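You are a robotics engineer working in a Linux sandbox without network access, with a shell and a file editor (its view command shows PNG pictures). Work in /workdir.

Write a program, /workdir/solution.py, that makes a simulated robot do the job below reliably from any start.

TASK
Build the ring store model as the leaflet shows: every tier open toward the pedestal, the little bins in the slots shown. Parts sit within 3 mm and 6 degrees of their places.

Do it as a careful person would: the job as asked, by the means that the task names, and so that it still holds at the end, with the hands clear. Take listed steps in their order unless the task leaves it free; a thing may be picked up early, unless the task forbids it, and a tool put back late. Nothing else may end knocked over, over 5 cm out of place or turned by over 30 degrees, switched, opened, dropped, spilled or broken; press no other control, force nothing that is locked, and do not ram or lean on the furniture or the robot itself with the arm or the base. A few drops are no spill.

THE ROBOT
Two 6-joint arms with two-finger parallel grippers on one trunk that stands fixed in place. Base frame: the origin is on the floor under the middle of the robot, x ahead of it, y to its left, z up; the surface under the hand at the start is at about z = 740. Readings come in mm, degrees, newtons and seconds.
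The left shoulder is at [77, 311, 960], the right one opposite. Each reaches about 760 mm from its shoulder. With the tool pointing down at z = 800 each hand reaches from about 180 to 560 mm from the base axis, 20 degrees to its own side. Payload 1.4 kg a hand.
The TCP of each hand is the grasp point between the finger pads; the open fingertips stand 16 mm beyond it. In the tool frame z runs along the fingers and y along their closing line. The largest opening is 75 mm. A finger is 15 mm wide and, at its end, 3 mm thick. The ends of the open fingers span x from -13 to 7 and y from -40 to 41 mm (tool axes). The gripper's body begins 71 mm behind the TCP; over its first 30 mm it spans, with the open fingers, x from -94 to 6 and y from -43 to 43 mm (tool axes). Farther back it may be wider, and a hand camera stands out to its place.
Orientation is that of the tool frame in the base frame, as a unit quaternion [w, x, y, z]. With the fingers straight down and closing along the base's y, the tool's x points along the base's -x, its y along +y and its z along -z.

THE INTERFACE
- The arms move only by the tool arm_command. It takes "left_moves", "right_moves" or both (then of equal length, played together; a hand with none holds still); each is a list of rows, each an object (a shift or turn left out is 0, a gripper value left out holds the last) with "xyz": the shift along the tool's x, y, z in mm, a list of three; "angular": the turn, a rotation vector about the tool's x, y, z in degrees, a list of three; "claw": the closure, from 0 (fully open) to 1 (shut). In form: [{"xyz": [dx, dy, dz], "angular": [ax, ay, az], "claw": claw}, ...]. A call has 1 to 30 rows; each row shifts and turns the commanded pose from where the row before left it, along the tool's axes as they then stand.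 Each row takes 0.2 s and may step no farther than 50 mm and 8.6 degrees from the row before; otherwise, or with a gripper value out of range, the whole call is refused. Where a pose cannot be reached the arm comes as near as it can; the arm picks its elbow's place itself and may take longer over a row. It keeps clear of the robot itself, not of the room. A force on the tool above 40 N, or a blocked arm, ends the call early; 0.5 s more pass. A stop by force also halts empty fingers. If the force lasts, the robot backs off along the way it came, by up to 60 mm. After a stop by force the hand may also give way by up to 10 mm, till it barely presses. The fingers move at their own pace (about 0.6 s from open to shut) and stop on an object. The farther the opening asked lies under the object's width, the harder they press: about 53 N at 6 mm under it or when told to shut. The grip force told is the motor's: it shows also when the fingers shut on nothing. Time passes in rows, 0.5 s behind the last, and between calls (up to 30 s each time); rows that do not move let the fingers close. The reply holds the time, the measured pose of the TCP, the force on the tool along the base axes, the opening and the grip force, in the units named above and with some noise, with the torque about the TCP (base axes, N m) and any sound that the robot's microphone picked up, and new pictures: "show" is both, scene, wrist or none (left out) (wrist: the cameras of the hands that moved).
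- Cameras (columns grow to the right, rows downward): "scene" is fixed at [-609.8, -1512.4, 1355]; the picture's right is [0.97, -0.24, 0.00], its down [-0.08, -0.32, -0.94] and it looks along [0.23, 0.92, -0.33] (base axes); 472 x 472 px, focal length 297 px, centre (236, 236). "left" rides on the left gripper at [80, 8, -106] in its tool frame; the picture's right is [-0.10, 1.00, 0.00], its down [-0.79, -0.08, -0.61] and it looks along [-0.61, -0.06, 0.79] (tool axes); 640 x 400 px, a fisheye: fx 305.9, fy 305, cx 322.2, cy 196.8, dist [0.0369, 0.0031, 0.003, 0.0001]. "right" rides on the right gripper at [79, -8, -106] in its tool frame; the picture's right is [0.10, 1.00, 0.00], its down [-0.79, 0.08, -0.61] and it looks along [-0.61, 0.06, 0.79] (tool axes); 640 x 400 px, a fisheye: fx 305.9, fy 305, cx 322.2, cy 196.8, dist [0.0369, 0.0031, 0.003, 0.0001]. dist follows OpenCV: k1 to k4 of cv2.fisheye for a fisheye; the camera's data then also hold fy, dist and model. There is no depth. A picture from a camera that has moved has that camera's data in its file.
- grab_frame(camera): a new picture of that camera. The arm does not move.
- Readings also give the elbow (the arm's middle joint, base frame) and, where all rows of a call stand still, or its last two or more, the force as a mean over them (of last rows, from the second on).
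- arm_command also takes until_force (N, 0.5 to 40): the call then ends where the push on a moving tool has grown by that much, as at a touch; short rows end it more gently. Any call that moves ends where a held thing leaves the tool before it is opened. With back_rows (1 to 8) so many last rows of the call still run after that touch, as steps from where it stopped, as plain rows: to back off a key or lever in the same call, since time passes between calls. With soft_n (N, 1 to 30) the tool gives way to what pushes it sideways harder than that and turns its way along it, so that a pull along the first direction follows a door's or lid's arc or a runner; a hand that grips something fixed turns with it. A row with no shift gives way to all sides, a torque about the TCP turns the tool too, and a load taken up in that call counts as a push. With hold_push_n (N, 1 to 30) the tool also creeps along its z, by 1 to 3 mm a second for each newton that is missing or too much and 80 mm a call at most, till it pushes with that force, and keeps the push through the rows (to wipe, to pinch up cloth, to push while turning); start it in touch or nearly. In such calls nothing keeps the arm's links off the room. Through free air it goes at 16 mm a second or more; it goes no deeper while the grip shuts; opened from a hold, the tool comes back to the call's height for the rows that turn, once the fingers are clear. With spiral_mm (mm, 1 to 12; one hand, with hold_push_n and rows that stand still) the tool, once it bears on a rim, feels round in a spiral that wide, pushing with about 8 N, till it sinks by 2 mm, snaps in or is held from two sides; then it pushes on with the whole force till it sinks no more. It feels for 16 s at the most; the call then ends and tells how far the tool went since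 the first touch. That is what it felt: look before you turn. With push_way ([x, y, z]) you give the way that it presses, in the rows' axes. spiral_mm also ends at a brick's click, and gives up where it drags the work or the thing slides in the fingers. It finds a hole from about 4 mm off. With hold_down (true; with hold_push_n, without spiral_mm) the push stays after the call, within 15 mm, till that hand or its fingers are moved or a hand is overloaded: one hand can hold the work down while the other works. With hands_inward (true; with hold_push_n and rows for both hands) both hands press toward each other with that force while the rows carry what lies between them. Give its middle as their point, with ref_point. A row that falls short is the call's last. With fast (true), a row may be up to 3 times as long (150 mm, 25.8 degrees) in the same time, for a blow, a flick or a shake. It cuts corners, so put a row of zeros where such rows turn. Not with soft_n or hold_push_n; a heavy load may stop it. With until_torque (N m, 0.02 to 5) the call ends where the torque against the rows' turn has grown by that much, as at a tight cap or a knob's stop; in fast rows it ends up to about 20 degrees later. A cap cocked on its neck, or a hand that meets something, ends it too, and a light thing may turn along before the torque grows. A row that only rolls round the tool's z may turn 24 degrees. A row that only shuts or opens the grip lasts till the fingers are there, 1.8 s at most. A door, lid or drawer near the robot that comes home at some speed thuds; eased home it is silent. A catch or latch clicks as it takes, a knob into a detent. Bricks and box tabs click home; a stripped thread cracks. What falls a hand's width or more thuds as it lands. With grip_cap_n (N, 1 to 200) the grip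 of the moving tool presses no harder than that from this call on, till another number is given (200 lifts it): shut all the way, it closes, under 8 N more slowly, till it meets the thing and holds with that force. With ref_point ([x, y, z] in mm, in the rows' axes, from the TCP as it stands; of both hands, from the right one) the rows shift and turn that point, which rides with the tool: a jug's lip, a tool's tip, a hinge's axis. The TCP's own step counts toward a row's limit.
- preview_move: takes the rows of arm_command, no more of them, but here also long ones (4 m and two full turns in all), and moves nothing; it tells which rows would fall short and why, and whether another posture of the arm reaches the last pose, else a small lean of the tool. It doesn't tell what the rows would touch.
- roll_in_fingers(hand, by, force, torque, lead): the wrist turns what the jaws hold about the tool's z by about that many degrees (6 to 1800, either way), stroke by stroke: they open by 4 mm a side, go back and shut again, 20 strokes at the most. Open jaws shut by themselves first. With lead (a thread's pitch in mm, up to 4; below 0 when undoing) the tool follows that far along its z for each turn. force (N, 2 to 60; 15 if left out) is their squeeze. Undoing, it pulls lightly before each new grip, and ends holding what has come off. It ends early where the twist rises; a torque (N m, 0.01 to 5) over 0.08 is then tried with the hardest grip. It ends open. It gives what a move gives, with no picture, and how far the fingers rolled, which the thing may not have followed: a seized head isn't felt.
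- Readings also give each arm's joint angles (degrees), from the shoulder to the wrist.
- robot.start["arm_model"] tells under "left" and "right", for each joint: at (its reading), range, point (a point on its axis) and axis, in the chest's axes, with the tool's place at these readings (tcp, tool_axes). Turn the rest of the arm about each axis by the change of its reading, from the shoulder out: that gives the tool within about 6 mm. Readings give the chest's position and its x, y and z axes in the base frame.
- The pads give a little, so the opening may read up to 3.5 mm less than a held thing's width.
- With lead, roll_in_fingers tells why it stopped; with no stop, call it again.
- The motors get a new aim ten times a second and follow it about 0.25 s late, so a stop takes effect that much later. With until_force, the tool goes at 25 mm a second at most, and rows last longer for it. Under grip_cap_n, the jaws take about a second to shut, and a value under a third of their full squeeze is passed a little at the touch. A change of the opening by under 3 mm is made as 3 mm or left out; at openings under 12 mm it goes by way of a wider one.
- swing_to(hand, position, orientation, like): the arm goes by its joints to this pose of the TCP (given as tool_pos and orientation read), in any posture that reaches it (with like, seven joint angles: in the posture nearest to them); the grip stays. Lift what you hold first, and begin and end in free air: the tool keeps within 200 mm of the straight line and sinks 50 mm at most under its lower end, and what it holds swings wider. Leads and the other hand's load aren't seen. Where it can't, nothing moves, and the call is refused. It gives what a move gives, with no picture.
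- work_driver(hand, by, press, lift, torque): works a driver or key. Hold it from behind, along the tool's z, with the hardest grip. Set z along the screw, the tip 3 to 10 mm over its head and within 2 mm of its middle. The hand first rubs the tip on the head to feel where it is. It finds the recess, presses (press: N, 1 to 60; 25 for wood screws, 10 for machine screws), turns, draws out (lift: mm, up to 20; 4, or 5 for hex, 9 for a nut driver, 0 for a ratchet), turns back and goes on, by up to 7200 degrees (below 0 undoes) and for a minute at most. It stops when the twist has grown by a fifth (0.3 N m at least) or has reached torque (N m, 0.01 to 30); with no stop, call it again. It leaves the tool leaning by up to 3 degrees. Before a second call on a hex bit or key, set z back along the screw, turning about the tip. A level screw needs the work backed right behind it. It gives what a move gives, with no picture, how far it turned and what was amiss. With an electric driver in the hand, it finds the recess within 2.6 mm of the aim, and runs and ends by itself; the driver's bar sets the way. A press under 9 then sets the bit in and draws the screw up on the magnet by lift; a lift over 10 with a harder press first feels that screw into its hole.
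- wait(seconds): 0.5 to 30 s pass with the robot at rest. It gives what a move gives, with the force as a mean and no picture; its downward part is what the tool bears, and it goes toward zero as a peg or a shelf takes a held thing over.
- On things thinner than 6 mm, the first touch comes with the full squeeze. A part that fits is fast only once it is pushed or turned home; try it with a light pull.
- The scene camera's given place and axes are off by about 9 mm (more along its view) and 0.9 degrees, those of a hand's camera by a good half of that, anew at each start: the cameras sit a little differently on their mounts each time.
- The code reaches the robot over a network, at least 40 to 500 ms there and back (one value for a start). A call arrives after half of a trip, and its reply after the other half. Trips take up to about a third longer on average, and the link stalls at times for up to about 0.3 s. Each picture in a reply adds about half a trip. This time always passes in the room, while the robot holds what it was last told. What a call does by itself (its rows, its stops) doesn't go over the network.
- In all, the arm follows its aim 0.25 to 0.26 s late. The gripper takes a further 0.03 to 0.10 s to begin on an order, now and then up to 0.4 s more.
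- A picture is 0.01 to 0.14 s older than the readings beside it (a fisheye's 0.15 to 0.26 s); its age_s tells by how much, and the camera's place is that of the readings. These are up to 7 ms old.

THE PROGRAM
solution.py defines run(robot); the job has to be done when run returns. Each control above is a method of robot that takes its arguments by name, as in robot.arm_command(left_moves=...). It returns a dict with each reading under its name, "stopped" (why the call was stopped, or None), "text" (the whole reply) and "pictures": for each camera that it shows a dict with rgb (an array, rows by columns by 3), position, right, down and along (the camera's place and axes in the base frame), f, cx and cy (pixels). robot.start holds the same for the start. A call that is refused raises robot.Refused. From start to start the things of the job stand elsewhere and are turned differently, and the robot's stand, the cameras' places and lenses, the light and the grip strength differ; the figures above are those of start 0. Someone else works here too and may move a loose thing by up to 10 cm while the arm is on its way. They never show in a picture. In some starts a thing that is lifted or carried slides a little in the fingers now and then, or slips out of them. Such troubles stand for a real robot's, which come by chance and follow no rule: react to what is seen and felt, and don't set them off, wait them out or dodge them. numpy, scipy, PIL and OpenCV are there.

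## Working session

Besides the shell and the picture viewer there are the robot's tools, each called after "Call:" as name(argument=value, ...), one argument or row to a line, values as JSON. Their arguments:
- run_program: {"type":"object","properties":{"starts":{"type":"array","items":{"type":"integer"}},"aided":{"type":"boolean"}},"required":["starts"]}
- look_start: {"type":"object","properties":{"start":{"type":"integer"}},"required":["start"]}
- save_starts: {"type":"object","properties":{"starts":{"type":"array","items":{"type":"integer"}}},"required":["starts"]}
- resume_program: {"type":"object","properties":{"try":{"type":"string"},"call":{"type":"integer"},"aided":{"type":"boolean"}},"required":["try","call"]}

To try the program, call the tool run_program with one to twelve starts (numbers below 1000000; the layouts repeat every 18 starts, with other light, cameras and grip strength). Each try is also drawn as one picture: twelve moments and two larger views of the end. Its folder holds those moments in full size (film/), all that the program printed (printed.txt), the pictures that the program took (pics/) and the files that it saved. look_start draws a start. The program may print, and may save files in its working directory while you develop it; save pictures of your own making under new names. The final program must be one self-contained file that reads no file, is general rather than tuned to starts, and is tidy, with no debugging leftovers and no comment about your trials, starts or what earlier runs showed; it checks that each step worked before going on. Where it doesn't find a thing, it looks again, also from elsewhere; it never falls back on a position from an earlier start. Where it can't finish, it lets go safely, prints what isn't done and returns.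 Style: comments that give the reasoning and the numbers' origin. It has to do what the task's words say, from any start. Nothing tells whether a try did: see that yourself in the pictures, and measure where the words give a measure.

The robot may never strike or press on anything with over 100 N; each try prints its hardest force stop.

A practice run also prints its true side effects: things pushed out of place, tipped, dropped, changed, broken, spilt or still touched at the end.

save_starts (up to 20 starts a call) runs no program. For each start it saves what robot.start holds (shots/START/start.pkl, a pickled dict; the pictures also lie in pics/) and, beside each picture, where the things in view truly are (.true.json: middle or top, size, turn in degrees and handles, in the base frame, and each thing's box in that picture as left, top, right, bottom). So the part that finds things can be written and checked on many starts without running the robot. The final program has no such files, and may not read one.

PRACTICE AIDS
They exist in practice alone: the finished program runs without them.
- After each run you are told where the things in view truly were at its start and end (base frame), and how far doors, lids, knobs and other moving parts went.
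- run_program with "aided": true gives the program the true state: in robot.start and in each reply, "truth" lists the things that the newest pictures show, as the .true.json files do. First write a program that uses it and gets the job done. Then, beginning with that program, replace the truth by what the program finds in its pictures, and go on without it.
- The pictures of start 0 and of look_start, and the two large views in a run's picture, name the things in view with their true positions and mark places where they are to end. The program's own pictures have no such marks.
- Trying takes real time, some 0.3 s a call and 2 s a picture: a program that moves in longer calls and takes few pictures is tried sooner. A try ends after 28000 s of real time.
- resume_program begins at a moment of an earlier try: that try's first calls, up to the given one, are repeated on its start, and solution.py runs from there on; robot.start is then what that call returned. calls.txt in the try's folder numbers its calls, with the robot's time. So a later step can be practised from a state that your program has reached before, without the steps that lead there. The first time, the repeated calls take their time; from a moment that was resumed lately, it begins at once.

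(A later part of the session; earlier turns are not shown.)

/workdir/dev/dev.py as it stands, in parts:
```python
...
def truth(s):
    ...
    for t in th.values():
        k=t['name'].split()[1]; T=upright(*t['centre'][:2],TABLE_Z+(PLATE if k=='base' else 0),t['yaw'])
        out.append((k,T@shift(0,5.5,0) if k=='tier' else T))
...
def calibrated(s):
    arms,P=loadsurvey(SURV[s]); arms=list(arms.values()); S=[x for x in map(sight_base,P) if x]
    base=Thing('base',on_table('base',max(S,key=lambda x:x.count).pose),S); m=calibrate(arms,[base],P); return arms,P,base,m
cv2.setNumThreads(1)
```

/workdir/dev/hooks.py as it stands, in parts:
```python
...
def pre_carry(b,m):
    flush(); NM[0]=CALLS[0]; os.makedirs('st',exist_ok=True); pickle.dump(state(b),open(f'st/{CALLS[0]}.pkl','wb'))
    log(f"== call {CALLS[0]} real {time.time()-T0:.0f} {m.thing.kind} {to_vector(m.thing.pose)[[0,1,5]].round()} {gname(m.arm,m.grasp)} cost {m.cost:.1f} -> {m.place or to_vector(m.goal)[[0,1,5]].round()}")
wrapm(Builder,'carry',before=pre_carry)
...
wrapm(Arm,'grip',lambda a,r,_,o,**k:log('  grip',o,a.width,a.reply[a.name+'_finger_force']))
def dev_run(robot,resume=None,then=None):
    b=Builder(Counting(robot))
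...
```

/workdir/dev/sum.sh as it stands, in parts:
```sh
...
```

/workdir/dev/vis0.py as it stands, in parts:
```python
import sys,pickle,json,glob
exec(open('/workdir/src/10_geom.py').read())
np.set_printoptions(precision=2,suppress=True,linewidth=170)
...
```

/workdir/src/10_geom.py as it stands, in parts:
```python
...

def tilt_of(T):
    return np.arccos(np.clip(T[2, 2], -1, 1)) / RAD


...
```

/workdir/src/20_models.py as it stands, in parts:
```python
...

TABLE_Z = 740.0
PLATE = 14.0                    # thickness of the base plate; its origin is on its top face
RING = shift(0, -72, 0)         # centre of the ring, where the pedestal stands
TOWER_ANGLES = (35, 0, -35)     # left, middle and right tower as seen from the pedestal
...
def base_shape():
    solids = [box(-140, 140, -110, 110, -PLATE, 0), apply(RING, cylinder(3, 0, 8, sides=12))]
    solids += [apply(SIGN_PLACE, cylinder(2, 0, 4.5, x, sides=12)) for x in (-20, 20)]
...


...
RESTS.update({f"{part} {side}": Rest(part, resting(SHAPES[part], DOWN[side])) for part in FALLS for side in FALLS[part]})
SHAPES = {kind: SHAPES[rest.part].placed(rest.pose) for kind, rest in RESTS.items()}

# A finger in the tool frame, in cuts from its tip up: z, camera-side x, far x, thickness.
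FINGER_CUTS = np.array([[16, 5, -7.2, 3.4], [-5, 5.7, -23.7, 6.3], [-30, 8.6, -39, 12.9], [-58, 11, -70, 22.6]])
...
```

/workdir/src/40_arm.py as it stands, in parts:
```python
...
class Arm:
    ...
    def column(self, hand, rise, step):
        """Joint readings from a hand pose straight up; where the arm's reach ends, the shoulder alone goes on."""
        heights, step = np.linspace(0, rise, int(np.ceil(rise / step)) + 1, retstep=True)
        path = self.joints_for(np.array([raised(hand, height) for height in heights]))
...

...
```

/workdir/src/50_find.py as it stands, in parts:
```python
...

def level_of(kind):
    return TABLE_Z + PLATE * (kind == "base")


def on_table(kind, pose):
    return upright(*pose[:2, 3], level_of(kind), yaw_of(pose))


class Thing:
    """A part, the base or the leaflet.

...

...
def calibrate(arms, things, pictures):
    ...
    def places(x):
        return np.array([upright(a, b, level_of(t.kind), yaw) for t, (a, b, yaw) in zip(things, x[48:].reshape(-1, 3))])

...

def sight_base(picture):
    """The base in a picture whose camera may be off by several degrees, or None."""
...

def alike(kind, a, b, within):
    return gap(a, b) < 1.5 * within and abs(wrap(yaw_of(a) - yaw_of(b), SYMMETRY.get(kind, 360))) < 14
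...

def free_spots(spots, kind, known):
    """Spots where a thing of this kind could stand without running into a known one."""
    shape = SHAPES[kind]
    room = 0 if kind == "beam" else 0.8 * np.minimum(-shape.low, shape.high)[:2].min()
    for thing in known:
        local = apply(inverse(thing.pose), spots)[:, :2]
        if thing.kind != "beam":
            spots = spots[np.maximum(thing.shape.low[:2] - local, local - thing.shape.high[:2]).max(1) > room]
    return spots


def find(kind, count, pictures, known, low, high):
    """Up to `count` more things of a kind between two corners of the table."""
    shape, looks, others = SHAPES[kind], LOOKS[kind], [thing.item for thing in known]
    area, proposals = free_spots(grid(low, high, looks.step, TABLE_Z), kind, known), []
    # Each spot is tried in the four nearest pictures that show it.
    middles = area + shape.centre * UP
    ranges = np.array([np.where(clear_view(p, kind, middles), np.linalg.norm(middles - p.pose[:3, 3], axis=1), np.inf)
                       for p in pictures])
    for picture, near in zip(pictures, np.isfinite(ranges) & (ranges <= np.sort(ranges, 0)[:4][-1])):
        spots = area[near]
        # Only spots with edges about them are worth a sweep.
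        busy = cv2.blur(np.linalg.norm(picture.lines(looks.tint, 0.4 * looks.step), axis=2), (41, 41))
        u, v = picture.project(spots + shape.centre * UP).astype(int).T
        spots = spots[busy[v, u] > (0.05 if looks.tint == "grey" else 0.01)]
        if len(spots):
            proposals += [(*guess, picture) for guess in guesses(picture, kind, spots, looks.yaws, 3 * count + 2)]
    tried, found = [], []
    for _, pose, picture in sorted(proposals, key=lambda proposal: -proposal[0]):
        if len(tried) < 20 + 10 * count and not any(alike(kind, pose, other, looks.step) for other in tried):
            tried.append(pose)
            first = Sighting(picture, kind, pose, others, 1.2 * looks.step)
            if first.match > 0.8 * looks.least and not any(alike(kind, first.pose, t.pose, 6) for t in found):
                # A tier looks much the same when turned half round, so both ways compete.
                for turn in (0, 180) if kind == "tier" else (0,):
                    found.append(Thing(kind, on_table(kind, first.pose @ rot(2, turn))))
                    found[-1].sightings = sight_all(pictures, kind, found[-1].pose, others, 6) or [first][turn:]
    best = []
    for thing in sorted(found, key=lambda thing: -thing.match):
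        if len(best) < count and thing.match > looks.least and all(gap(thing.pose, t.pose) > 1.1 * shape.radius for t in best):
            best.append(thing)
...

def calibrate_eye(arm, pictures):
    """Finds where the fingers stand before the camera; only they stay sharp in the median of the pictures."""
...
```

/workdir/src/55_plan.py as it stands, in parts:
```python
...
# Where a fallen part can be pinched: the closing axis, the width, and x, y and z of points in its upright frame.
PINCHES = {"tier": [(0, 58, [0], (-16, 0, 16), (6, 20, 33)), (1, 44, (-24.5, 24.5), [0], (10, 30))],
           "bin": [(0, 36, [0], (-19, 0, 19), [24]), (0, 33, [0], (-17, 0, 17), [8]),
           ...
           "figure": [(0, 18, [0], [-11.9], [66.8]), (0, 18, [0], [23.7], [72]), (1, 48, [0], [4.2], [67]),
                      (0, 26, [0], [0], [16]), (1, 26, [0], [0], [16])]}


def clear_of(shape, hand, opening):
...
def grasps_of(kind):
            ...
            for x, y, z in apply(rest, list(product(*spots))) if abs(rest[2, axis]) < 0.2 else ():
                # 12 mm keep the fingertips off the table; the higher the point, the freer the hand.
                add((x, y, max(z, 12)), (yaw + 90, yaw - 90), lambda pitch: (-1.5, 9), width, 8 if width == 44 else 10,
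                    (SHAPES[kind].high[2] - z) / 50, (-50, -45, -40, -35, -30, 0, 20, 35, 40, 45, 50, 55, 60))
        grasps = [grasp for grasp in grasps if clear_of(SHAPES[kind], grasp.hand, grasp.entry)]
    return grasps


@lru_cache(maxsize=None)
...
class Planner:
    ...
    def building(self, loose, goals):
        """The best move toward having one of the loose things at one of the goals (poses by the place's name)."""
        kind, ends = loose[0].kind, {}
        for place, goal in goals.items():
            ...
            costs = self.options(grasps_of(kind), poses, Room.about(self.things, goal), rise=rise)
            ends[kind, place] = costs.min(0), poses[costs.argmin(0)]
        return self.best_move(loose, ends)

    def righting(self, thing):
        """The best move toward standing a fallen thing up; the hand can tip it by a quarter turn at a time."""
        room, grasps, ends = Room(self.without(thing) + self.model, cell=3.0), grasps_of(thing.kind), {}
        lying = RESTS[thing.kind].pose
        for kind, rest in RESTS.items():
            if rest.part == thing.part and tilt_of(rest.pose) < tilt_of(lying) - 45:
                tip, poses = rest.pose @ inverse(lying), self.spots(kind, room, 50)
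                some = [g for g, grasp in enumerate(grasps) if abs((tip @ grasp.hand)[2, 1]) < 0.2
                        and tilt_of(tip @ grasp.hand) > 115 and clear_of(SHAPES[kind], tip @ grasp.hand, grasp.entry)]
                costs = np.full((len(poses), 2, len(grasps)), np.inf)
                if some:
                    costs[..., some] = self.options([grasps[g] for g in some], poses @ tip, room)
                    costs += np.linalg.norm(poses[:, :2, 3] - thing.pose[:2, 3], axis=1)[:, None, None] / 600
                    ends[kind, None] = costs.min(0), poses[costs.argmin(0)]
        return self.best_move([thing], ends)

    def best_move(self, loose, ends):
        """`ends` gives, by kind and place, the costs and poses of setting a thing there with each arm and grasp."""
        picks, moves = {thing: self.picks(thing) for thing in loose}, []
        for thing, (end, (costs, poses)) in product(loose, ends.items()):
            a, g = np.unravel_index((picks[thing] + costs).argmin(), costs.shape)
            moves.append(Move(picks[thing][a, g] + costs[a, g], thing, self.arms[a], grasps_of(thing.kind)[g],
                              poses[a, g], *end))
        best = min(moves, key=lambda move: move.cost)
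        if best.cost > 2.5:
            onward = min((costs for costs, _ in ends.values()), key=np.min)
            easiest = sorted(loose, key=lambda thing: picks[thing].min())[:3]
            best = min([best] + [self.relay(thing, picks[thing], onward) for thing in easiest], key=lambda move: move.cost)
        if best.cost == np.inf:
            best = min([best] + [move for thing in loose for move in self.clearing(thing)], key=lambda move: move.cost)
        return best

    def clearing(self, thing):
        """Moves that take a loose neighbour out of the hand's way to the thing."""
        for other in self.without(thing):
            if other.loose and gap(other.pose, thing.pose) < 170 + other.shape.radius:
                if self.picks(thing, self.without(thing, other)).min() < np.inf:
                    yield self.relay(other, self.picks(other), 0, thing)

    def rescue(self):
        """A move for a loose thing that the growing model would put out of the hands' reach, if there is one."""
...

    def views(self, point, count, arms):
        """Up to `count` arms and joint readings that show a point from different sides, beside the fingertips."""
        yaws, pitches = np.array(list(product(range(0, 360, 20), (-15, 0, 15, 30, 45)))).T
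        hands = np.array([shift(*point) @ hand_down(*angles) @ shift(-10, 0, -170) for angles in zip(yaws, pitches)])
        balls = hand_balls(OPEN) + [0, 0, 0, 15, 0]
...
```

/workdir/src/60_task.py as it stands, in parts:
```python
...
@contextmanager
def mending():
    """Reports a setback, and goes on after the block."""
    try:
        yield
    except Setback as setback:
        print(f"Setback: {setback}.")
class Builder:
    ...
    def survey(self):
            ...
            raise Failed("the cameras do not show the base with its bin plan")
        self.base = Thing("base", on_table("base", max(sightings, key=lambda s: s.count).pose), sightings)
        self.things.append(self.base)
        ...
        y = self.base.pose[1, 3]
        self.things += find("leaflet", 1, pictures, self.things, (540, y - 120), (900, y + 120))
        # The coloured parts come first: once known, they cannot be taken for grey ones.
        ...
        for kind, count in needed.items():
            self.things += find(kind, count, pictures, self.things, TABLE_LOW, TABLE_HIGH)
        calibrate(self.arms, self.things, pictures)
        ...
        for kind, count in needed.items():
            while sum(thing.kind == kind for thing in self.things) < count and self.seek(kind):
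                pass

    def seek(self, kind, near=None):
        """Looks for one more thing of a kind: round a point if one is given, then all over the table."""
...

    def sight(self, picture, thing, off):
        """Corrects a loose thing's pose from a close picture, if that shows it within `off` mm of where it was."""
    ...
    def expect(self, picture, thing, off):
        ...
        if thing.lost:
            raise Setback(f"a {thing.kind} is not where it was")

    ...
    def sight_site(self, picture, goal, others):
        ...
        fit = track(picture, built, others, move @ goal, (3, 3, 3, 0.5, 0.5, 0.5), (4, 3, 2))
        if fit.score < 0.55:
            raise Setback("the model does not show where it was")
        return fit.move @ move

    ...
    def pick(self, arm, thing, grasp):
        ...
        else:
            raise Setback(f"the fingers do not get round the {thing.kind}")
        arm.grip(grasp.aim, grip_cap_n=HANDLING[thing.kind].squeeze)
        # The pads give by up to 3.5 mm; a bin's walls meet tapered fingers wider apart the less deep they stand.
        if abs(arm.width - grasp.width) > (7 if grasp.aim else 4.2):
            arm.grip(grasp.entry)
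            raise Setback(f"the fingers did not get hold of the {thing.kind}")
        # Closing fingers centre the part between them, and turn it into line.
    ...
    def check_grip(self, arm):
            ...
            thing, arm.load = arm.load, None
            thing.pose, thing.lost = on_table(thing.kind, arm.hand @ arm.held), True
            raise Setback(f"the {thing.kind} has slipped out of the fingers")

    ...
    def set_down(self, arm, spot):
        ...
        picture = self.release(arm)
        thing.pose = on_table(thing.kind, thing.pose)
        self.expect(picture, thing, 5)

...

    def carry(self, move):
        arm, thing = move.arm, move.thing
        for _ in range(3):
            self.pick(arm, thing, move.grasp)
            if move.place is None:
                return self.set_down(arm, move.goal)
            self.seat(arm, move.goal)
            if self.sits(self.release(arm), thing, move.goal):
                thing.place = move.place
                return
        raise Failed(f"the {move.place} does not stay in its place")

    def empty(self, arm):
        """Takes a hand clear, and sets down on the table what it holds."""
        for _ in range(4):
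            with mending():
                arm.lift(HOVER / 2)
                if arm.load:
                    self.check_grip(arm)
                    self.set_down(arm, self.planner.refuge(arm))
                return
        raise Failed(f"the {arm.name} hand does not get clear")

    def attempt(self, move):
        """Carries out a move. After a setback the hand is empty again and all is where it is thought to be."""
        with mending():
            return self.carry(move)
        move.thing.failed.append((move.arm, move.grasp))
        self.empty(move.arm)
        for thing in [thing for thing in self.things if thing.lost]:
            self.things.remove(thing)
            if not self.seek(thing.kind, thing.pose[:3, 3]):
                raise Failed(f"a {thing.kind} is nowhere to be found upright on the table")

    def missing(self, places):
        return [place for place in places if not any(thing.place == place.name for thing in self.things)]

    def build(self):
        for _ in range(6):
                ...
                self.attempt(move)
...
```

```bash
cd /workdir && python - <<'E'
import re
p='src/55_plan.py'; s=open(p).read()
old=s[s.index("    def righting(self, thing):"):s.index("    def clearing(self, thing):")]
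new='''    def righting(self, thing):
        """The best move toward standing a fallen thing up.

        The hand can tip it by about a quarter turn at a time; set down with a lean, it falls the rest of the way.
        """
        room, grasps, ends = Room(self.without(thing) + self.model, cell=3.0), grasps_of(thing.kind), []
        lying = RESTS[thing.kind].pose
        for kind in KINDS[thing.part]:
            tilt, tip = tilt_of(RESTS[kind].pose), RESTS[kind].pose @ inverse(lying)
            if tilt > tilt_of(lying) - 45:
                continue
            spots = self.spots(kind, room, 50)
            for angle in np.linspace(0, LEAN[thing.part], 3):
                lean = from_vector(np.r_[0, 0, 0, angle * unit(np.cross(tip[:3, 2], UP))])
                lean = raised(lean, -apply(lean, SHAPES[kind].corners)[:, 2].min())
                hands, shape = [lean @ tip @ grasp.hand for grasp in grasps], SHAPES[kind].placed(lean)
                some = [g for g, hand in enumerate(hands)
                        if abs(hand[2, 1]) < 0.2 and tilt_of(hand) > 115 and clear_of(shape, hand, grasps[g].entry)]
                costs = np.full((len(spots), 2, len(grasps)), np.inf)
                if some:
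                    costs[..., some] = self.options([grasps[g] for g in some], spots @ lean @ tip, room)
                    costs += np.linalg.norm(spots[:, :2, 3] - thing.pose[:2, 3], axis=1)[:, None, None] / 600
                    ends.append((costs.min(0) + angle / 15 + tilt / 30, spots[costs.argmin(0)] @ lean, kind, None))
        return self.best_move([thing], ends)

    def best_move(self, loose, ends):
        """Each of the `ends` has, by arm and grasp, the costs and poses of setting a thing there; then kind and place."""
        picks, moves = {thing: self.picks(thing) for thing in loose}, []
        for thing, (costs, poses, kind, place) in product(loose, ends):
            a, g = np.unravel_index((picks[thing] + costs).argmin(), costs.shape)
            moves.append(Move(picks[thing][a, g] + costs[a, g], thing, self.arms[a], grasps_of(thing.kind)[g],
                              poses[a, g], kind, place))
        best = min(moves, key=lambda move: move.cost)
        if best.cost > 2.5:
            onward = min((end[0] for end in ends), key=np.min)
            easiest = sorted(loose, key=lambda thing: picks[thing].min())[:3]
            best = min([best] + [self.relay(thing, picks[thing], onward) for thing in easiest], key=lambda move: move.cost)
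        if best.cost == np.inf:
            best = min([best] + [move for thing in loose for move in self.clearing(thing)], key=lambda move: move.cost)
        return best

'''
s=s.replace(old,new)
s=s.replace("kind, ends = loose[0].kind, {}","kind, ends = loose[0].kind, []").replace("ends[kind, place] = costs.min(0), poses[costs.argmin(0)]","ends.append((costs.min(0), poses[costs.argmin(0)], kind, place))")
s=s.replace('''                      (0, 26, [0], [0], [16]), (1, 26, [0], [0], [16])]}
''','''                      (0, 26, [0], [0], [16]), (1, 26, [0], [0], [16])]}
LEAN = {"tier": 24, "bin": 12, "sign": 14, "pedestal": 20, "figure": 8}      # about half of what would tip each over
''')
s=s.replace('''(1, 44, (-24.5, 24.5), [0], (10, 30))],''','''(1, 44, (-24.5, 24.5), [0], (10, 30)),
                    (2, 39, (-24.5, 24.5), [0], [19.5])],''')
open(p,'w').write(s)
p='src/20_models.py'; s=open(p).read()
s=s.replace('''SHAPES = {kind: SHAPES[rest.part].placed(rest.pose) for kind, rest in RESTS.items()}
''','''SHAPES = {kind: SHAPES[rest.part].placed(rest.pose) for kind, rest in RESTS.items()}
KINDS = {part: [kind for kind, rest in RESTS.items() if rest.part == part] for part, _ in RESTS.values()}
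''')
open(p,'w').write(s)
E
(timeout 560 python dev/tright.py 1 > /tmp/r1.txt 2>&1 &) ; timeout 560 python dev/tright.py 2 > /tmp/r2.txt 2>&1; sleep 20; cat /tmp/r1.txt /tmp/r2.txt
```

```text
tier on its left 10 [535. 332.] 93 0s Lw44p40=2.2>up
tier on its right 0 [296. 263.] 93 1s Lw44p-30=2.8>up
tier on its front 4 [248. 156.] 231 3s Rw58p50=2.9>up
tier on its back 4 [353. 165.] 261 3s Lw58p40=3.0>up
tier upside down 11 [382. 177.] 217 2s Rw58p45=5.3> on its front | Rw58p40=4.6>up
bin on its left 13 [ 329. -401.] 156 1s Rw55p35=1.7>up
bin on its back 13 [ 360. -255.] 156 1s Rw36p40=1.5>up
bin upside down 2 [ 514. -514.] 312 10s Rw52p20=6.4> upside down | Rw33p40=4.4> on its back | Rw33p0=3.4> on its back | Rw36p50=1.6>up
sign on its left 17 [ 415. -144.] 42 0s Lw5p45=2.2>up
sign on its back 2 [ 342. -546.] 78 1s Rw59p0=13.6> on its back | Rw59p35=4.6>up
pedestal on its back 10 [ 737. -305.] 26 0s FAIL pick inf
figure on its left 4 [ 511. -616.] 47 1s Rw26p35=4.6> on its left | Rw48p40=1.9>up
figure on its right 10 [ 661. -163.] 47 1s Rw48p45=16.2> on its right | Rw26p20=13.5> on its right | Rw26p0=4.5> on its right | Rw48p35=2.3>up
figure on its front 10 [ 661. -163.] 67 1s Rw18p-45=2.5>up
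figure on its back 0 [ 411. -283.] 70 2s Rw18p0=1.7> on its back | Rw18p20=0.5>up
tier on its left 13 [432. 179.] 93 0s Lw44p-30=2.0>up
tier on its right 9 [278. 371.] 93 1s Lw44p0=6.0> on its right | Lw44p-30=5.0>up
tier on its front 9 [490. 322.] 231 1s Lw58p-30=4.3>up
tier on its back 17 [284. 211.] 261 6s Lw58p0=3.8> on its back | Rw58p50=2.4>up
tier upside down 11 [407. 262.] 217 4s Lw58p40=5.3> on its back | Lw58p0=4.2> on its back | Lw58p-30=2.4>up
bin on its left 4 [ 373. -541.] 156 4s Rw55p0=2.6> on its left | Rw55p45=1.3>up
bin on its back 12 [ 584. -289.] 156 1s FAIL pick inf
bin upside down 17 [ 368. -237.] 312 10s Rw52p45=5.5> on its left | Rw55p0=2.4> on its left | Rw55p45=1.1>up
sign on its left 17 [ 415. -144.] 42 0s Rw5p55=1.4>up
sign on its back 17 [ 415. -144.] 78 4s Rw59p20=14.4> on its back | Rw59p20=14.4> on its back | Rw59p20=14.4> on its back | Rw59p20=14.4> on its back | Rw59p20=14.4> on its back | Rw59p20=14.4> on its back
pedestal on its back 0 [ 551. -342.] 26 0s Rw31p35=3.0>up
figure on its left 2 [ 412. -395.] 47 1s Rw26p0=3.6> on its left | Rw48p40=2.0>up
figure on its right 12 [ 284. -143.] 47 1s Rw26p0=4.0> on its right | Rw48p35=2.3>up
figure on its front 17 [ 494. -180.] 67 2s Rw18p0=1.9> on its front | Rw18p35=0.6>up
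figure on its back 17 [ 494. -180.] 70 1s Rw18p20=0.5>up
```

```bash
cd /workdir && python - <<'E'
p='src/55_plan.py'; s=open(p).read()
s=s.replace("onward = min((end[0] for end in ends), key=np.min)","onward = np.min([end[0] for end in ends], 0)")
old=s[s.index("                # 12 mm keep the fingertips"):s.index("        grasps = [grasp for grasp in grasps if clear_of")]
new='''                # 12 mm keep the fingertips off the table; the higher the point, the freer the hand.
                pinch = (x, y, max(z, 12)), (yaw + 90, yaw - 90), lambda pitch: (-1.5, 9), width
                cost = (SHAPES[kind].high[2] - z) / 50
                add(*pinch, 8 if part == "tier" else 10, cost, (-50, -45, -40, -35, -30, 0, 20, 35, 40, 45, 50, 55, 60))
                if width < 40 and part != "tier":
                    add(*pinch, 19, cost + 2, (30, 45), skew=25)
'''
s=s.replace(old,new)
s=s.replace("if clear_of(SHAPES[kind], grasp.hand, grasp.entry)]","if clear_of(SHAPES[kind], grasp.pick, grasp.entry)]")
open(p,'w').write(s)
E
(timeout 560 python dev/tright.py 1 sign ped bin > /tmp/r1.txt 2>&1 &) ; timeout 560 python dev/tright.py 2 > /tmp/r2.txt 2>&1; sleep 5; cat /tmp/r1.txt; grep -E "sign|ped|bin" /tmp/r2.txt
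```

```text
bin on its left 10 [ 399. -281.] 156 1s Rw55p45=1.8>up
bin on its back 0 [ 515. -182.] 204 1s Rw36p50=2.0>up
bin upside down 4 [ 286. -475.] 360 19s Rw52p0=5.5> upside down | Rw33p40=4.2> on its back | Rw36p0=2.5> on its back | Rw36p50=1.1>up
sign on its left 4 [ 547. -418.] 54 2s Rw5p20=3.2> on its left | Rw5p40=1.8>up
sign on its back 13 [ 561. -184.] 78 1s Rw59p20=8.2> on its back | Rw59p40=4.5>up
pedestal on its back 0 [ 551. -342.] 34 1s Rw31p20=4.5> on its back | Rw31p-30=2.8>up
bin on its left 4 [ 373. -541.] 156 3s Rw55p0=2.6> on its left | Rw55p45=1.3>up
bin on its back 12 [ 584. -289.] 204 1s Rw36p45=4.0>up
bin upside down 17 [ 368. -237.] 360 17s Rw52p0=5.4> upside down | Rw33p45=4.2> on its back | Rw36p0=2.4> on its back | Rw36p45=1.1>up
sign on its left 17 [ 415. -144.] 54 1s Rw5p55=1.4>up
sign on its back 17 [ 415. -144.] 78 1s Rw59p20=7.6> on its back | Rw59p45=4.2>up
pedestal on its back 0 [ 551. -342.] 34 0s Rw31p35=3.0>up
```

```bash
cd /workdir && ls runs | tail -8; ls runs/025_start3 | head -30; cat runs/025_start3/printed.txt | head -20; dev/sum.sh 025_start3 370 | grep -v "^    call" | cut -c1-140 | tail -50
```

```text
021_start3
022_start11
022_start3
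023_start0
023_start3
024_start0
025_start0
025_start3
calls.txt
film
film.png
log.txt
m
pics
printed.txt
rec.pkl
solution.py
st
trace.pkl
Setback: a tier is not where it was.
Setback: the fingers do not get round the bin.
calls 463 real 714 missing []
== call 379 real 581 beam [595. 279. -90.] Lw9y35p20 cost 1.3 -> beam
 sight 0.79 moved [-0.6 0.4 -0.2 -0.3]
 sight 0.79 moved [-1.3 -0.3 -0.5 0.]
 grip 0 8.5 26.3
 386 rel [8.1 -7.7 39.3 -1. 1.5 -0.] site [-0.1 1.3 2.9] 0.72 load 0.84 [-1.1 -2.2 0.1] f [10. -5. 2.]
 390 rel [0.9 1.5 14.5 1.2 -0.3 -0.] site [-0.7 0.9 -1.1] 0.72 load 0.84 [-0.1 0. -0.] f [1. 1. 2.]
 391 rel [-0.2 -0.7 0.7 0.1 0.1 0.1] site [-0.9 1. -0.9] 0.72 load 0.87 [0.7 -0.9 -0.2] f [-3. 2. 4.]
 grip 27 27.4 0.1
 sits True [0.3 0.3 0.1] [0.2 -0.2 0.3 0.] site 0.72
== call 394 real 606 sign [512. -286. 20.] Rw59y-90p20 cost 0.1 -> sign
 sight 0.77 moved [-0.2 3.2 1.4 0.7]
 sight 0.75 moved [0.4 1.7 0.1 -0.4]
 grip 0 59.6 13.2
 402 rel [0.6 1.4 43.3 0.9 0.3 1.1] site [2.4 0.8 0.5] 0.72 load 0.74 [0.1 3.8 -0.2] f [0. 1. 1.]
 406 rel [2.9 -4.8 10.9 -1.6 -0.7 0.1] site [2.8 2.4 -0.] 0.71 load 0.69 [0.3 -0.3 -0.3] f [1. -1. 3.]
 409 rel [1.8 -3.9 10.1 -1.3 -0.9 -0.2] site [2.8 2.5 0.1] 0.71 load 0.69 [0.2 -0.2 -0.1] f [1. -0. 3.]
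 410 rel [0.7 -2.3 6.6 -1. -0.4 -0.3] site [2.1 2.2 0.2] 0.72 load 0.71 [0.1 -0.2 -0.] f [-2. -1. 8.]
 414 rel [1.9 -4.1 10.9 -1.1 -0.6 -0.3] site [2.4 2.7 0.3] 0.71 load 0.68 [0. -0. -0.1] f [0. -1. 3.]
 415 rel [-0.8 1.1 2. -0.4 0.1 -0.1] site [2.7 2.5 -0.] 0.71 load 0.73 [0.5 -0.6 -0.3] f [-1. -1. 8.]
 grip 75 74.5 0.0
 sits True [1.5 2.3 0.3] [-0.5 1.4 2.3 -0.1] site 0.71
== call 418 real 642 pedestal [409. -507. -1.] Rw31y0p10 cost 0.0 -> pedestal
 sight 0.65 moved [0.4 1.8 -0.9 -0.]
 sight 0.63 moved [-1.6 -0.3 1.1 -0.]
 grip 0 30.2 11.9
 426 rel [6.5 3.3 49.5 -0.2 0.1 1.3] site [2.2 0.7 1.2] 0.71 load 0.62 [-0.2 -0.6 -0.2] f [0. 1. 1.]
 429 rel [2.4 -3.3 12.9 -0.7 -0.3 -0.4] site [1.6 1. 1.] 0.70 load 0.73 [0.1 -0.2 -0.] f [0. -0. 2.]
 432 rel [2. -2.8 13.1 -0.8 -0.7 0.3] site [2. 1. 1.2] 0.70 load 0.74 [-0. 0. 0.] f [1. 1. 2.]
 433 rel [0.2 0.5 -0.6 0.2 -0.4 0.1] site [2.6 1. 0.8] 0.70 load 0.71 [0. -0.1 -0.5] f [1. 0. 4.]
 grip 51 51.1 0.0
 sits True [0.5 -1.2 0.2] [0.4 0.4 -1.2 -0.] site 0.70
== call 436 real 667 figure [278. -178. 160.] Lw18y90p20 cost 0.1 -> figure
 sight 0.68 moved [-0.5 -1.2 2.5 0.1]
 sight 0.73 moved [-1.4 -1. -0.9 -0.1]
 grip 0 17.6 14.7
 444 rel [-0.3 0.2 49.7 -0.3 0.4 -0.7] site [0.9 0.3 0.1] 0.73 load 0.62 [-3.1 -2.1 -0.2] f [2. -1. 2.]
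 447 rel [2.5 2.2 12.4 0.6 -0.7 -0.4] site [0.7 -0.3 -0.4] 0.73 load 0.61 [0.1 -0.1 -0.] f [1. 1. 2.]
 448 rel [1.8 1.5 8.2 0.4 -0.3 -0.3] site [0.7 -0.8 -1.7] 0.72 load 0.61 [0. -0. -0.1] f [-4. 5. 5.]
 452 rel [1.7 -0.1 10.4 0.4 -0.7 0.1] site [0.5 -0.2 -0.5] 0.72 load 0.61 [0.1 -0.1 -0.] f [2. 0. 3.]
 453 rel [1.7 -0. 8.2 0.7 -0.4 0.1] site [1. -0.7 -1.6] 0.73 load 0.59 [-0. 0.1 0.] f [-5. 7. 6.]
 454 rel [1.9 0.3 8.1 0.5 0.4 0.2] site [0.6 -1. -2.4] 0.73 load 0.61 [-0.1 -0.1 0.1] f [-4. 5. 11.]
 458 rel [1.4 -0.2 9.6 0.6 -0.8 -0.4] site [0.4 0.3 -0.5] 0.73 load 0.61 [0. -0.1 -0.] f [1. 0. 2.]
 459 rel [-0.5 -1.9 1.2 -0.2 0.1 -0.1] site [0.7 -0.2 -0.8] 0.73 load 0.60 [-0.1 0.1 0.3] f [0. 2. 5.]
 grip 38 37.6 0.1
 sits True [2.1 2. 0.3] [-0.6 -2. 2. 0.] site 0.73
!! calls 463 real 714 missing []
```

```bash
cd /workdir && python - <<'E'
p='src/50_find.py'; s=open(p).read()
old=s[s.index("def level_of(kind):"):s.index("class Thing:")]
new='''def on_table(kind, pose):
    """The level pose nearest to this one; the base's origin, and a part that has fallen on it, are higher."""
    return upright(*pose[:2, 3], TABLE_Z + PLATE * (kind == "base" or abs(pose[2, 3] - TABLE_Z - PLATE) < 5), yaw_of(pose))


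'''
s=s.replace(old,new)
s=s.replace("upright(a, b, level_of(t.kind), yaw)","upright(a, b, t.pose[2, 3], yaw)")
old=s[s.index("def sight_base(picture):"):s.index("def alike(")]
new='''def sight_base(picture, built=()):
    """The base in a picture whose camera may be off by several degrees, or None. `built` is in the base's frame."""
    found = guesses(picture, "base", grid((260, -360), (660, 360), 12, TABLE_Z + PLATE), LOOKS["base"].yaws, 3)
    sightings = [Sighting(picture, "base", pose, [(shape, pose @ T) for shape, T in built], 20)
                 for score, pose in found if score > 0.06]
    best = max(sightings, key=lambda s: s.score, default=None)
    # Right fits score 0.7 or more; a fit that is one tower off gets about 0.55.
    return best if best and best.score > 0.67 and best.count > 300 else None


'''
s=s.replace(old,new)
old=s[s.index("def free_spots("):s.index("def calibrate_eye(")]
new='''def free_spots(spots, kind, known):
    """Spots where a thing of this kind could stand without running into a known one."""
    shape = SHAPES[kind]
    room = 0 if kind == "beam" else 0.8 * np.minimum(-shape.low, shape.high)[:2].min()
    for thing in known:
        local = apply(inverse(thing.pose), spots)
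        outside = np.maximum(thing.shape.low - local, local - thing.shape.high)[:, :2].max(1)
        if thing.kind == "base" and (np.abs(local[:, 2]) < 1).all():
            spots = spots[outside < 0]
        elif thing.kind != "beam":
            spots = spots[outside > room]
    return spots


def candidates(kind, count, pictures, known, area):
    """Things of a kind that the pictures may show at these spots; there are at most `count` real ones."""
    shape, looks, others, proposals = SHAPES[kind], LOOKS[kind], [thing.item for thing in known], []
    # Each spot is tried in the four nearest pictures that show it.
    middles = area + shape.centre * UP
    ranges = np.array([np.where(clear_view(p, kind, middles), np.linalg.norm(middles - p.pose[:3, 3], axis=1), np.inf)
                       for p in pictures])
    for picture, near in zip(pictures, np.isfinite(ranges) & (ranges <= np.sort(ranges, 0)[:4][-1])):
        spots = area[near]
        # Only spots with edges about them are worth a sweep.
        busy = cv2.blur(np.linalg.norm(picture.lines(looks.tint, 0.4 * looks.step), axis=2), (41, 41))
        u, v = picture.project(spots + shape.centre * UP).astype(int).T
        spots = spots[busy[v, u] > (0.05 if looks.tint == "grey" else 0.01)]
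        if len(spots):
            proposals += [(*guess, picture) for guess in guesses(picture, kind, spots, looks.yaws, 3 * count + 2)]
    tried, found = [], []
    for _, pose, picture in sorted(proposals, key=lambda proposal: -proposal[0]):
        if len(tried) < 20 + 10 * count and not any(alike(kind, pose, other, looks.step) for other in tried):
            tried.append(pose)
            first = Sighting(picture, kind, pose, others, 1.2 * looks.step)
            if first.match > 0.8 * looks.least and not any(alike(kind, first.pose, t.pose, 6) for t in found):
                # A tier looks much the same when turned half round, so both ways compete.
                for turn in (0, 180) if kind == "tier" else (0,):
                    found.append(Thing(kind, upright(*first.pose[:2, 3], pose[2, 3], yaw_of(first.pose) + turn)))
                    found[-1].sightings = sight_all(pictures, kind, found[-1].pose, others, 6) or [first][turn:]
    return found


def find(kinds, count, pictures, known, low, high, levels=(TABLE_Z,)):
    """Up to `count` more things of these kinds between two corners of the table."""
    found, best = [], []
    for kind, level in product(kinds, levels):
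        area = free_spots(grid(low, high, LOOKS[kind].step, level), kind, known)
        if len(area):
            found += candidates(kind, count, pictures, known, area)
    for thing in sorted(found, key=lambda thing: -thing.match):
        apart = all(gap(thing.pose, other.pose) > 1.1 * thing.shape.radius for other in best)
        if len(best) < count and thing.match > LOOKS[thing.kind].least and apart:
            best.append(thing)
    return best


'''
s=s.replace(old,new)
open(p,'w').write(s)

p='src/55_plan.py'; s=open(p).read()
s=s.replace('''    def views(self, point, count, arms):
        """Up to `count` arms and joint readings that show a point from different sides, beside the fingertips."""
''','''    def views(self, point, count, distance=170):
        """Up to `count` empty arms and joint readings that show a point from different sides, beside the fingertips."""
        arms = [arm for arm in self.arms if not arm.load]
''').replace("shift(-10, 0, -170)","shift(-10, 0, -distance)")
open(p,'w').write(s)

p='src/60_task.py'; s=open(p).read()
s=s.replace('find("leaflet", 1,','find(["leaflet"], 1,').replace("find(kind, count, pictures, self.things, TABLE_LOW","find([kind], count, pictures, self.things, TABLE_LOW")
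s=s.replace("while sum(thing.kind == kind for thing in self.things) < count and self.seek(kind):","while sum(thing.part == kind for thing in self.things) < count and self.seek(kind):")
old=s[s.index("    def seek(self, kind, near=None):"):s.index("    def sight(self, picture")]
new='''    def pictures_of(self, point, count, **options):
        pictures = []
        for arm, q in self.planner.views(point, count, **options):
            with mending():
                pictures.append(self.travel(arm, q, opening=OPEN, look=True))
        return pictures

    def seek(self, part, near=None):
        """Looks for one more part, standing or fallen: round a point if one is given, then all over the table."""
        points = [(point, 2) for point in grid((300, -600), (660, 600), 170, TABLE_Z)]
        if near is not None:
            points = [(np.r_[near[:2], TABLE_Z], 4)] + sorted(points, key=lambda p: np.linalg.norm(p[0] - near))

        def best(pictures, point, reach):
            found = pictures and find(KINDS[part], 1, pictures, self.things, point[:2] - reach, point[:2] + reach,
                                      (TABLE_Z, TABLE_Z + PLATE))
            return found[0] if found else None

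        for point, count in points:
            pictures = self.pictures_of(point, count)
            thing = best(pictures, point, 160)
            # A fallen part is easily taken for one that lies another way, so it must show from several sides.
            if thing and (len(thing.sightings) < 3 or thing.match < CLOSE * LOOKS[thing.kind].least):
                point = thing.pose[:3, 3]
                thing = best(pictures + self.pictures_of(point, 3, distance=130), point, 50)
            if thing and len(thing.sightings) > 1 and thing.match > CLOSE * LOOKS[thing.kind].least:
                self.things.append(thing)
                return thing
        return None

    def seek_base(self):
        """Looks for the base again; whatever stands on it has moved along."""
        built = [thing for thing in self.things if thing.place]
        items = [(thing.shape, inverse(self.base.pose) @ thing.pose) for thing in built]
        sightings = [sight_base(picture, items) for picture in self.pictures_of(self.base.pose[:3, 3], 4, distance=230)]
        if best := max(filter(None, sightings), key=lambda sighting: sighting.count, default=None):
            move = on_table("base", best.pose) @ inverse(self.base.pose)
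            for thing in [self.base] + built + self.planner.model:
                thing.pose = move @ thing.pose
        self.base.lost = False

'''
s=s.replace(old,new)
s=s.replace('raise Setback(f"a {thing.kind} is not where it was")','raise Setback(f"a {thing.part} is not where it was")')
s=s.replace('''        if fit.score < 0.55:
            raise''','''        if fit.score < 0.55:
            self.base.lost = True
            raise''')
s=s.replace('do not get round the {thing.kind}','do not get round the {thing.part}').replace("HANDLING[thing.kind].squeeze","HANDLING[thing.part].squeeze").replace("did not get hold of the {thing.kind}","did not get hold of the {thing.part}").replace("the {thing.kind} has slipped","the {thing.part} has slipped")
s=s.replace('''        if abs(arm.width - grasp.width) > (7 if grasp.aim else 4.2):''','''        if abs(arm.width - grasp.width) > (4.2 if thing.kind == thing.part and not grasp.aim else 7):''')
s=s.replace('''thing.pose, thing.lost = on_table(thing.kind, arm.hand @ arm.held), True''','''thing.pose, thing.lost = upright(*(arm.hand @ arm.held)[:2, 3], TABLE_Z, 0), True''')
s=s.replace('''        thing.pose = on_table(thing.kind, thing.pose)
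        self.expect(picture, thing, 5)''','''        thing.pose = upright(*thing.pose[:2, 3], TABLE_Z, yaw_of(thing.pose))
        self.expect(picture, thing, 7)''')
old=s[s.index("    def carry(self, move):"):]
new='''    def carry(self, move):
        arm, thing = move.arm, move.thing
        for _ in range(3):
            self.pick(arm, thing, move.grasp)
            arm.held = arm.held @ RESTS[thing.kind].pose @ inverse(RESTS[move.kind].pose)
            if move.place is None:
                return self.set_down(arm, move.goal, move.kind)
            self.seat(arm, move.goal)
            if self.sits(self.release(arm), thing, move.goal):
                thing.place = move.place
                return
        raise Failed(f"the {move.place} does not stay in its place")

    def empty(self, arm):
        """Takes a hand clear, and sets down on the table what it holds."""
        for _ in range(4):
            with mending():
                arm.lift(HOVER / 2)
                if self.base.lost:
                    self.seek_base()
                if arm.load:
                    self.check_grip(arm)
                    self.set_down(arm, self.planner.refuge(arm))
                return
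        raise Failed(f"the {arm.name} hand does not get clear")

    def attempt(self, move):
        """Carries out a move. After a setback the hand is empty again and all is where it is thought to be."""
        with mending():
            return self.carry(move)
        move.thing.failed.append((move.arm, move.grasp))
        # A thing that keeps going wrong may not be what it seemed.
        move.thing.lost |= len(move.thing.failed) % 2 == 0
        self.empty(move.arm)
        for thing in [thing for thing in self.things if thing.lost]:
            self.things.remove(thing)
            found = self.seek(thing.part, thing.pose[:3, 3])
            if not found:
                raise Failed(f"a {thing.part} is nowhere to be found on the table")
            if found.kind == thing.kind and gap(found.pose, thing.pose) < 10:
                found.failed = thing.failed

    def missing(self, places):
        return [place for place in places if not any(thing.place == place.name for thing in self.things)]

    def next_move(self, part, places):
        """A fallen part is stood up at once, before the growing model can get in the way."""
        loose = [thing for thing in self.things if thing.loose]
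        for thing in loose:
            if thing.kind != thing.part and (move := self.planner.righting(thing)).cost < np.inf:
                return move
        standing = [thing for thing in loose if thing.kind == part]
        goals = {place.name: self.base.pose @ place.pose for place in places}
        if standing and (move := self.planner.building(standing, goals)).cost < np.inf:
            return move
        raise Failed(f"neither hand can take a {part} and set it in")

    def build(self):
        for _ in range(6):
            if move := self.planner.rescue():
                self.attempt(move)
            else:
                break
        for step in filter(None, self.steps):
            part = step[0].kind
            for _ in range(12 + 4 * len(step)):
                if not self.missing(step):
                    break
                if not any(thing.loose and thing.part == part for thing in self.things) and not self.seek(part):
                    raise Failed(f"a {part} is nowhere to be found on the table")
                self.attempt(self.next_move(part, self.missing(step)))
            if self.missing(step):
                raise Failed(f"a {part} could not be set in")
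        for arm in self.arms:
            self.park(arm)
'''
s=s.replace(old,new)
s=s.replace('''            arm.held = arm.held @ RESTS[thing.kind].pose @ inverse(RESTS[move.kind].pose)
            if move.place is None:
                return self.set_down(arm, move.goal, move.kind)''','''            arm.held = arm.held @ RESTS[thing.kind].pose @ inverse(RESTS[move.kind].pose)
            thing.kind = move.kind
            if move.place is None:
                return self.set_down(arm, move.goal)''')
open(p,'w').write(s)
E
grep -n "level_of" src/*.py dev/hooks.py dev/dev.py
```

```text
(no output)
```

```bash
cd /workdir && python - <<'E'
p='src/50_find.py'; s=open(p).read()
old=s[s.index("def on_table(kind, pose):"):s.index("class Thing:")]
s=s.replace(old,"")
s=s.replace("upright(*first.pose[:2, 3], pose[2, 3], yaw_of(first.pose) + turn)","levelled(first.pose @ rot(2, turn), pose[2, 3])")
s=s.replace("12, TABLE_Z + PLATE)","12, PLATE_Z)")
open(p,'w').write(s)
p='src/10_geom.py'; s=open(p).read()
s=s.replace('''def tilt_of(T):''','''def levelled(T, z):
    return upright(*T[:2, 3], z, yaw_of(T))


def tilt_of(T):''')
open(p,'w').write(s)
p='src/20_models.py'; s=open(p).read()
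s=s.replace('''TABLE_Z = 740.0
PLATE = 14.0                    # thickness of the base plate; its origin is on its top face
''','''TABLE_Z, PLATE_Z = 740.0, 754.0     # the tops of the table and of the base plate, where the base has its origin
''').replace("-110, 110, -PLATE, 0)","-110, 110, TABLE_Z - PLATE_Z, 0)")
open(p,'w').write(s)
p='src/60_task.py'; s=open(p).read()
s=s.replace('on_table("base", max(sightings, key=lambda s: s.count).pose)','levelled(max(sightings, key=lambda s: s.count).pose, PLATE_Z)')
s=s.replace('on_table("base", best.pose)','levelled(best.pose, PLATE_Z)').replace("(TABLE_Z, TABLE_Z + PLATE)","(TABLE_Z, PLATE_Z)")
s=s.replace("upright(*(arm.hand @ arm.held)[:2, 3], TABLE_Z, 0)","levelled(arm.hand @ arm.held, TABLE_Z)").replace("upright(*thing.pose[:2, 3], TABLE_Z, yaw_of(thing.pose))","levelled(thing.pose, TABLE_Z)")
s+='''
    def let_go(self):
        """Leaves the hands empty and clear; a part that has no better place is lowered till it touches."""
        for arm in self.arms:
            with mending(Failed):
                self.empty(arm)
            with mending():
                if arm.load:
                    arm.follow(arm.column(arm.hand, TABLE_Z - (arm.hand @ arm.held)[2, 3], 8)[1:], 8, until_force=12)
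            with mending():
                if arm.load:
                    self.release(arm)
                self.park(arm)


def run(robot):
    builder = Builder(robot)
    try:
        builder.survey()
        builder.build()
    except (Failed, Setback, robot.Refused) as trouble:
        print(f"Stopped: {trouble}.")
        with mending(robot.Refused):
            builder.let_go()
    missing = [place.name for step in builder.steps for place in builder.missing(step)]
    if builder.steps and not missing:
        print("The ring store is built.")
    else:
        print(f"Not done: {', '.join(missing) or 'the whole model'}.")
'''
s=s.replace('''def mending():
    """Reports a setback, and goes on after the block."""
    try:
        yield
    except Setback as setback:''','''def mending(*worse):
    """Reports a setback, and goes on after the block."""
    try:
        yield
    except (Setback, *worse) as setback:''')
open(p,'w').write(s)
p='src/40_arm.py'; s=open(p).read()
s=s.replace("int(np.ceil(rise / step)) + 1","int(np.ceil(abs(rise) / step)) + 1")
open(p,'w').write(s)
p='dev/dev.py'; s=open(p).read()
s=s.replace("TABLE_Z+(PLATE if k=='base' else 0)","PLATE_Z if k=='base' else TABLE_Z").replace("on_table('base',max(S,key=lambda x:x.count).pose)","levelled(max(S,key=lambda x:x.count).pose,PLATE_Z)")
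open(p,'w').write(s)
p='dev/hooks.py'; s=open(p).read()
s=s.replace("def dev_run(robot,resume=None,then=None):",'''_cand=candidates
def candidates(kind,count,pictures,known,area):
    t=time.time(); r=_cand(kind,count,pictures,known,area)
    if SEEK[0] and r: x=max(r,key=lambda t:t.match); log(f'   cand {kind} {to_vector(x.pose)[[0,1,2,5]].round()} {x.match:.2f} n{len(x.sightings)} {time.time()-t:.0f}s')
    return r
SEEK=[0]
def post_seek(b,t,_,part,near=None):
    SEEK[0]=0; log(f' seek {part} {CALLS[0]} ->',t and (t.kind,to_vector(t.pose)[[0,1,2,5]].round(),round(t.match,2)))
    for s in t.sightings if t else (): shot(s.picture,[([(t.shape,s.pose)],b.items(t))],f'seek {s.match:.2f}','2.5')
wrapm(Builder,'seek',post_seek,lambda b,*a,**k:SEEK.__setitem__(0,1))
def dev_run(robot,resume=None,then=None):''')
s=s.replace("-> {m.place or to_vector(m.goal)[[0,1,5]].round()}","-> {m.place or to_vector(m.goal)[[0,1,5]].round()} {m.kind[len(m.thing.part):]}")
open(p,'w').write(s)
E
grep -n "on_table\|PLATE\b" src/*.py; dev/sum.sh 025_start0 125 200 | head -40; sed -n 125,140p runs/025_start0/calls.txt | cut -c1-150
```

```text
src/55_plan.py:327:        on_table = (outline[..., :2] @ self.table[:, :2].T + self.table[:, 2]).max((1, 2)) < 0
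src/55_plan.py:328:        return poses[on_table & (room.across[i, j, 1].min(1) > 25)]
== call 125 real 192 tier [316. 469. 47.] Lw58y90p20 cost 0.4 -> tier 2 of the left tower
 sight 0.58 moved [-2.7 -0.4 2.1 0.]
 sight 0.65 moved [-1.5 0.7 0.6 -0.2]
 grip 0 56.8 16.1
 call 133 ['stopped in row 5 (left hand): the held thing left the tool; the commanded pose is now the measured one']
!! Setback: the left arm fell short: stopped in row 5 (left hand): the held thing left the tool; the commanded pose is now the measured one.
!! Setback: the tier has slipped out of the fingers.
== call 142 real 217 tier [394. 236. 76.] Lw44y0p20 cost 0.8 -> tier 2 of the left tower
 sight 0.50 moved [-0.7 2.5 1. 0.2]
 sight 0.55 moved [-0.6 0.6 1.6 -0.3]
 grip 0 43.6 15.9
 149 rel [2. -1. 49.1 0. 0.9 0.5] site [-2. 1.4 1.2] 0.73 load 0.50 [-0.8 -1. 0.1] f [-0. 0. 1.]
 152 rel [5.2 2.2 11.7 0.5 -1.3 0.7] site [-3.5 0.7 0.9] 0.73 load 0.47 [0.1 -0.1 0.] f [2. 1. 3.]
 155 rel [2.7 2.2 9.9 0.6 -0.8 0.] site [-3.5 -0.2 0.8] 0.73 load 0.48 [0.1 -0.2 0.] f [1. 1. 2.]
 156 rel [0.4 -0. 0. 0.1 -0. 0.1] site [-3.6 0.1 0.9] 0.71 load 0.48 [-0.4 0.2 -0.2] f [-6. 2. 5.]
 grip 60 59.7 0.0
 sits True [0.5 -0.1 0.3] [0.3 0. -0.1 0.2] site 0.73
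== call 159 real 243 tier [440. 496. 161.] Lw58y-90p10 cost 1.5 -> [440. 470. -150.]
 sight 0.58 moved [2.7 1.4 0.2 0.1]
 sight 0.61 moved [-0.1 0.6 1.9 -0.2]
 grip 0 57.1 15.5
 grip 74 73.9 0.1
 sight 0.57 moved [0.6 0. -0.2 -0.]
== call 170 real 254 tier [440. 468. -150.] Lw58y90p35 cost 0.4 -> tier 2 of the right tower
 sight 0.53 moved [0.6 -4. 0.6 -0.]
 sight 0.60 moved [0. -0.7 0.8 0.]
 grip 0 56.8 15.4
 179 rel [7.8 -5.5 56.3 -0.7 0.2 -0.9] site [-1.5 -1.8 -0.5] 0.69 load 0.64 [-0.2 -0.2 0.] f [-7. 6. -2.]
 183 rel [0.4 3.6 8.3 0.7 -0.1 0.1] site [-2. -4. 0.3] 0.69 load 0.65 [0.1 -0.1 -0.] f [-0. 1. 2.]
 185 rel [-0.5 2.7 10.2 0.7 0.1 -0.1] site [-1.8 -3.3 1.4] 0.68 load 0.63 [-0. 0. -0.] f [2. 1. 3.]
 186 rel [-0.1 1. 0.5 -0.1 0. 0.2] site [-0.9 -3.6 1.1] 0.70 load 0.62 [-0. 0. 0.] f [-6. 6. 4.]
 grip 74 73.6 0.0
 sits True [0.4 0.4 0.5] [0.3 -0.2 0.4 -0.1] site 0.74
== call 189 real 281 tier [346. 349. 63.] Lw58y-90p10 cost 1.6 -> [350. 320. 0.]
 sight 0.53 moved [-3.2 3. 2.8 0.2]
 sight 0.50 moved [0.1 1.7 0.3 -0.3]
 grip 0 57.1 15.8
 grip 74 73.9 0.2
 sight 0.61 moved [3. 0.4 1.1 -0.5]
125 403.1 s arm_command
126 410.3 s arm_command
127 416.2 s arm_command
128 419.4 s arm_command
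129 421.7 s arm_command
130 424.3 s arm_command
131 426.7 s arm_command
132 428.3 s arm_command
133 431.2 s arm_command
134 432.3 s swing_to
135 434.7 s arm_command
136 437.1 s arm_command
137 444.3 s arm_command
138 446.7 s arm_command
139 454.1 s arm_command
140 455.6 s arm_command
```

```bash
cd /workdir && python - <<'E'
p='src/60_task.py'; s=open(p).read()
s=s.replace('''        self.empty(move.arm)
        for thing in [thing for thing in self.things if thing.lost]:
''','''        self.empty(move.arm)
        self.find_lost()

    def find_lost(self):
        for thing in [thing for thing in self.things if thing.lost]:
''')
open(p,'w').write(s)
E
cat > solution.py <<'E'
exec(open('/workdir/dev/hooks.py').read())
def then(b):
    a=b.arms[0]; a.swing(a.q); t=min((t for t in b.things if t.kind=='tier'),key=lambda t:np.hypot(*(t.pose[:2,3]-[316,469]))); t.lost=True
    b.find_lost()
    for _ in range(4):
        if all(t.kind==t.part for t in b.things): break
        b.attempt(b.next_move('tier',b.missing(b.steps[2])))
def run(robot): dev_run(robot,'/workdir/runs/025_start0/st/125.pkl',then)
E
```

```text
(no output)
```

Call:
resume_program(
  try="025_start0",
  call=135,
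)

```text
start 0: the program ran to its end; ended at 552 s after 33 calls; force stops 0; side effects: none; picture: runs/026_start0/film.png
truly, at the start (base frame, mm): model base middle [478.0, 46.0, 751.0], turned -88.0 degrees; rack tier middle [290.0, 257.0, 762.0], turned -37.0 degrees; rack tier middle [384.0, 250.0, 762.0], turned 79.0 degrees; rack tier middle [295.0, 474.0, 762.0], turned 49.0 degrees; model bin middle [372.0, -393.0, 755.0], turned 97.0 degrees; model bin middle [334.0, -502.0, 755.0], turned 62.0 degrees; rack tier middle [294.0, 128.0, 762.0], turned -18.0 degrees; rack tier middle [465.0, 392.0, 762.0], turned -52.0 degrees; rack tier middle [331.0, 359.0, 762.0], turned 65.0 degrees; model bin middle [296.0, -402.0, 755.0], turned 144.0 degrees; model bin middle [420.0, -152.0, 755.0], turned -94.0 degrees; rack tier middle [482.0, 266.0, 762.0], turned 157.0 degrees; rack tier middle [683.0, 404.0, 762.0], turned 115.0 degrees; rack tier middle [414.0, 516.0, 762.0], turned 163.0 degrees; model bin middle [310.0, -110.0, 755.0], turned 70.0 degrees; model bin middle [513.0, -181.0, 755.0], turned -66.0 degrees
truly, at the end (base frame, mm): model base middle [478.0, 46.0, 751.0], turned -88.0 degrees; rack tier middle [519.0, 129.0, 776.0], turned -52.0 degrees; rack tier middle [384.0, 250.0, 762.0], turned 79.0 degrees; rack tier middle [316.0, 471.0, 762.0], turned 122.0 degrees; model bin middle [517.0, 127.0, 772.0], turned 127.0 degrees; model bin middle [334.0, -502.0, 755.0], turned 62.0 degrees; rack tier middle [525.0, -33.0, 776.0], turned -122.0 degrees; rack tier middle [547.0, 49.0, 776.0], turned -87.0 degrees; rack tier middle [331.0, 359.0, 762.0], turned 65.0 degrees; model bin middle [296.0, -402.0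, 755.0], turned 144.0 degrees; model bin middle [524.0, -30.0, 772.0], turned -122.0 degrees; rack tier middle [482.0, 266.0, 762.0], turned 157.0 degrees; rack tier middle [683.0, 404.0, 762.0], turned 115.0 degrees; rack tier middle [414.0, 516.0, 762.0], turned 163.0 degrees; model bin middle [310.0, -110.0, 755.0], turned 70.0 degrees; model bin middle [513.0, -181.0, 755.0], turned -66.0 degrees
calls 158 real 161 missing ['tier 2 of the left tower', 'tier 2 of the middle tower', 'tier 2 of the right tower']
```

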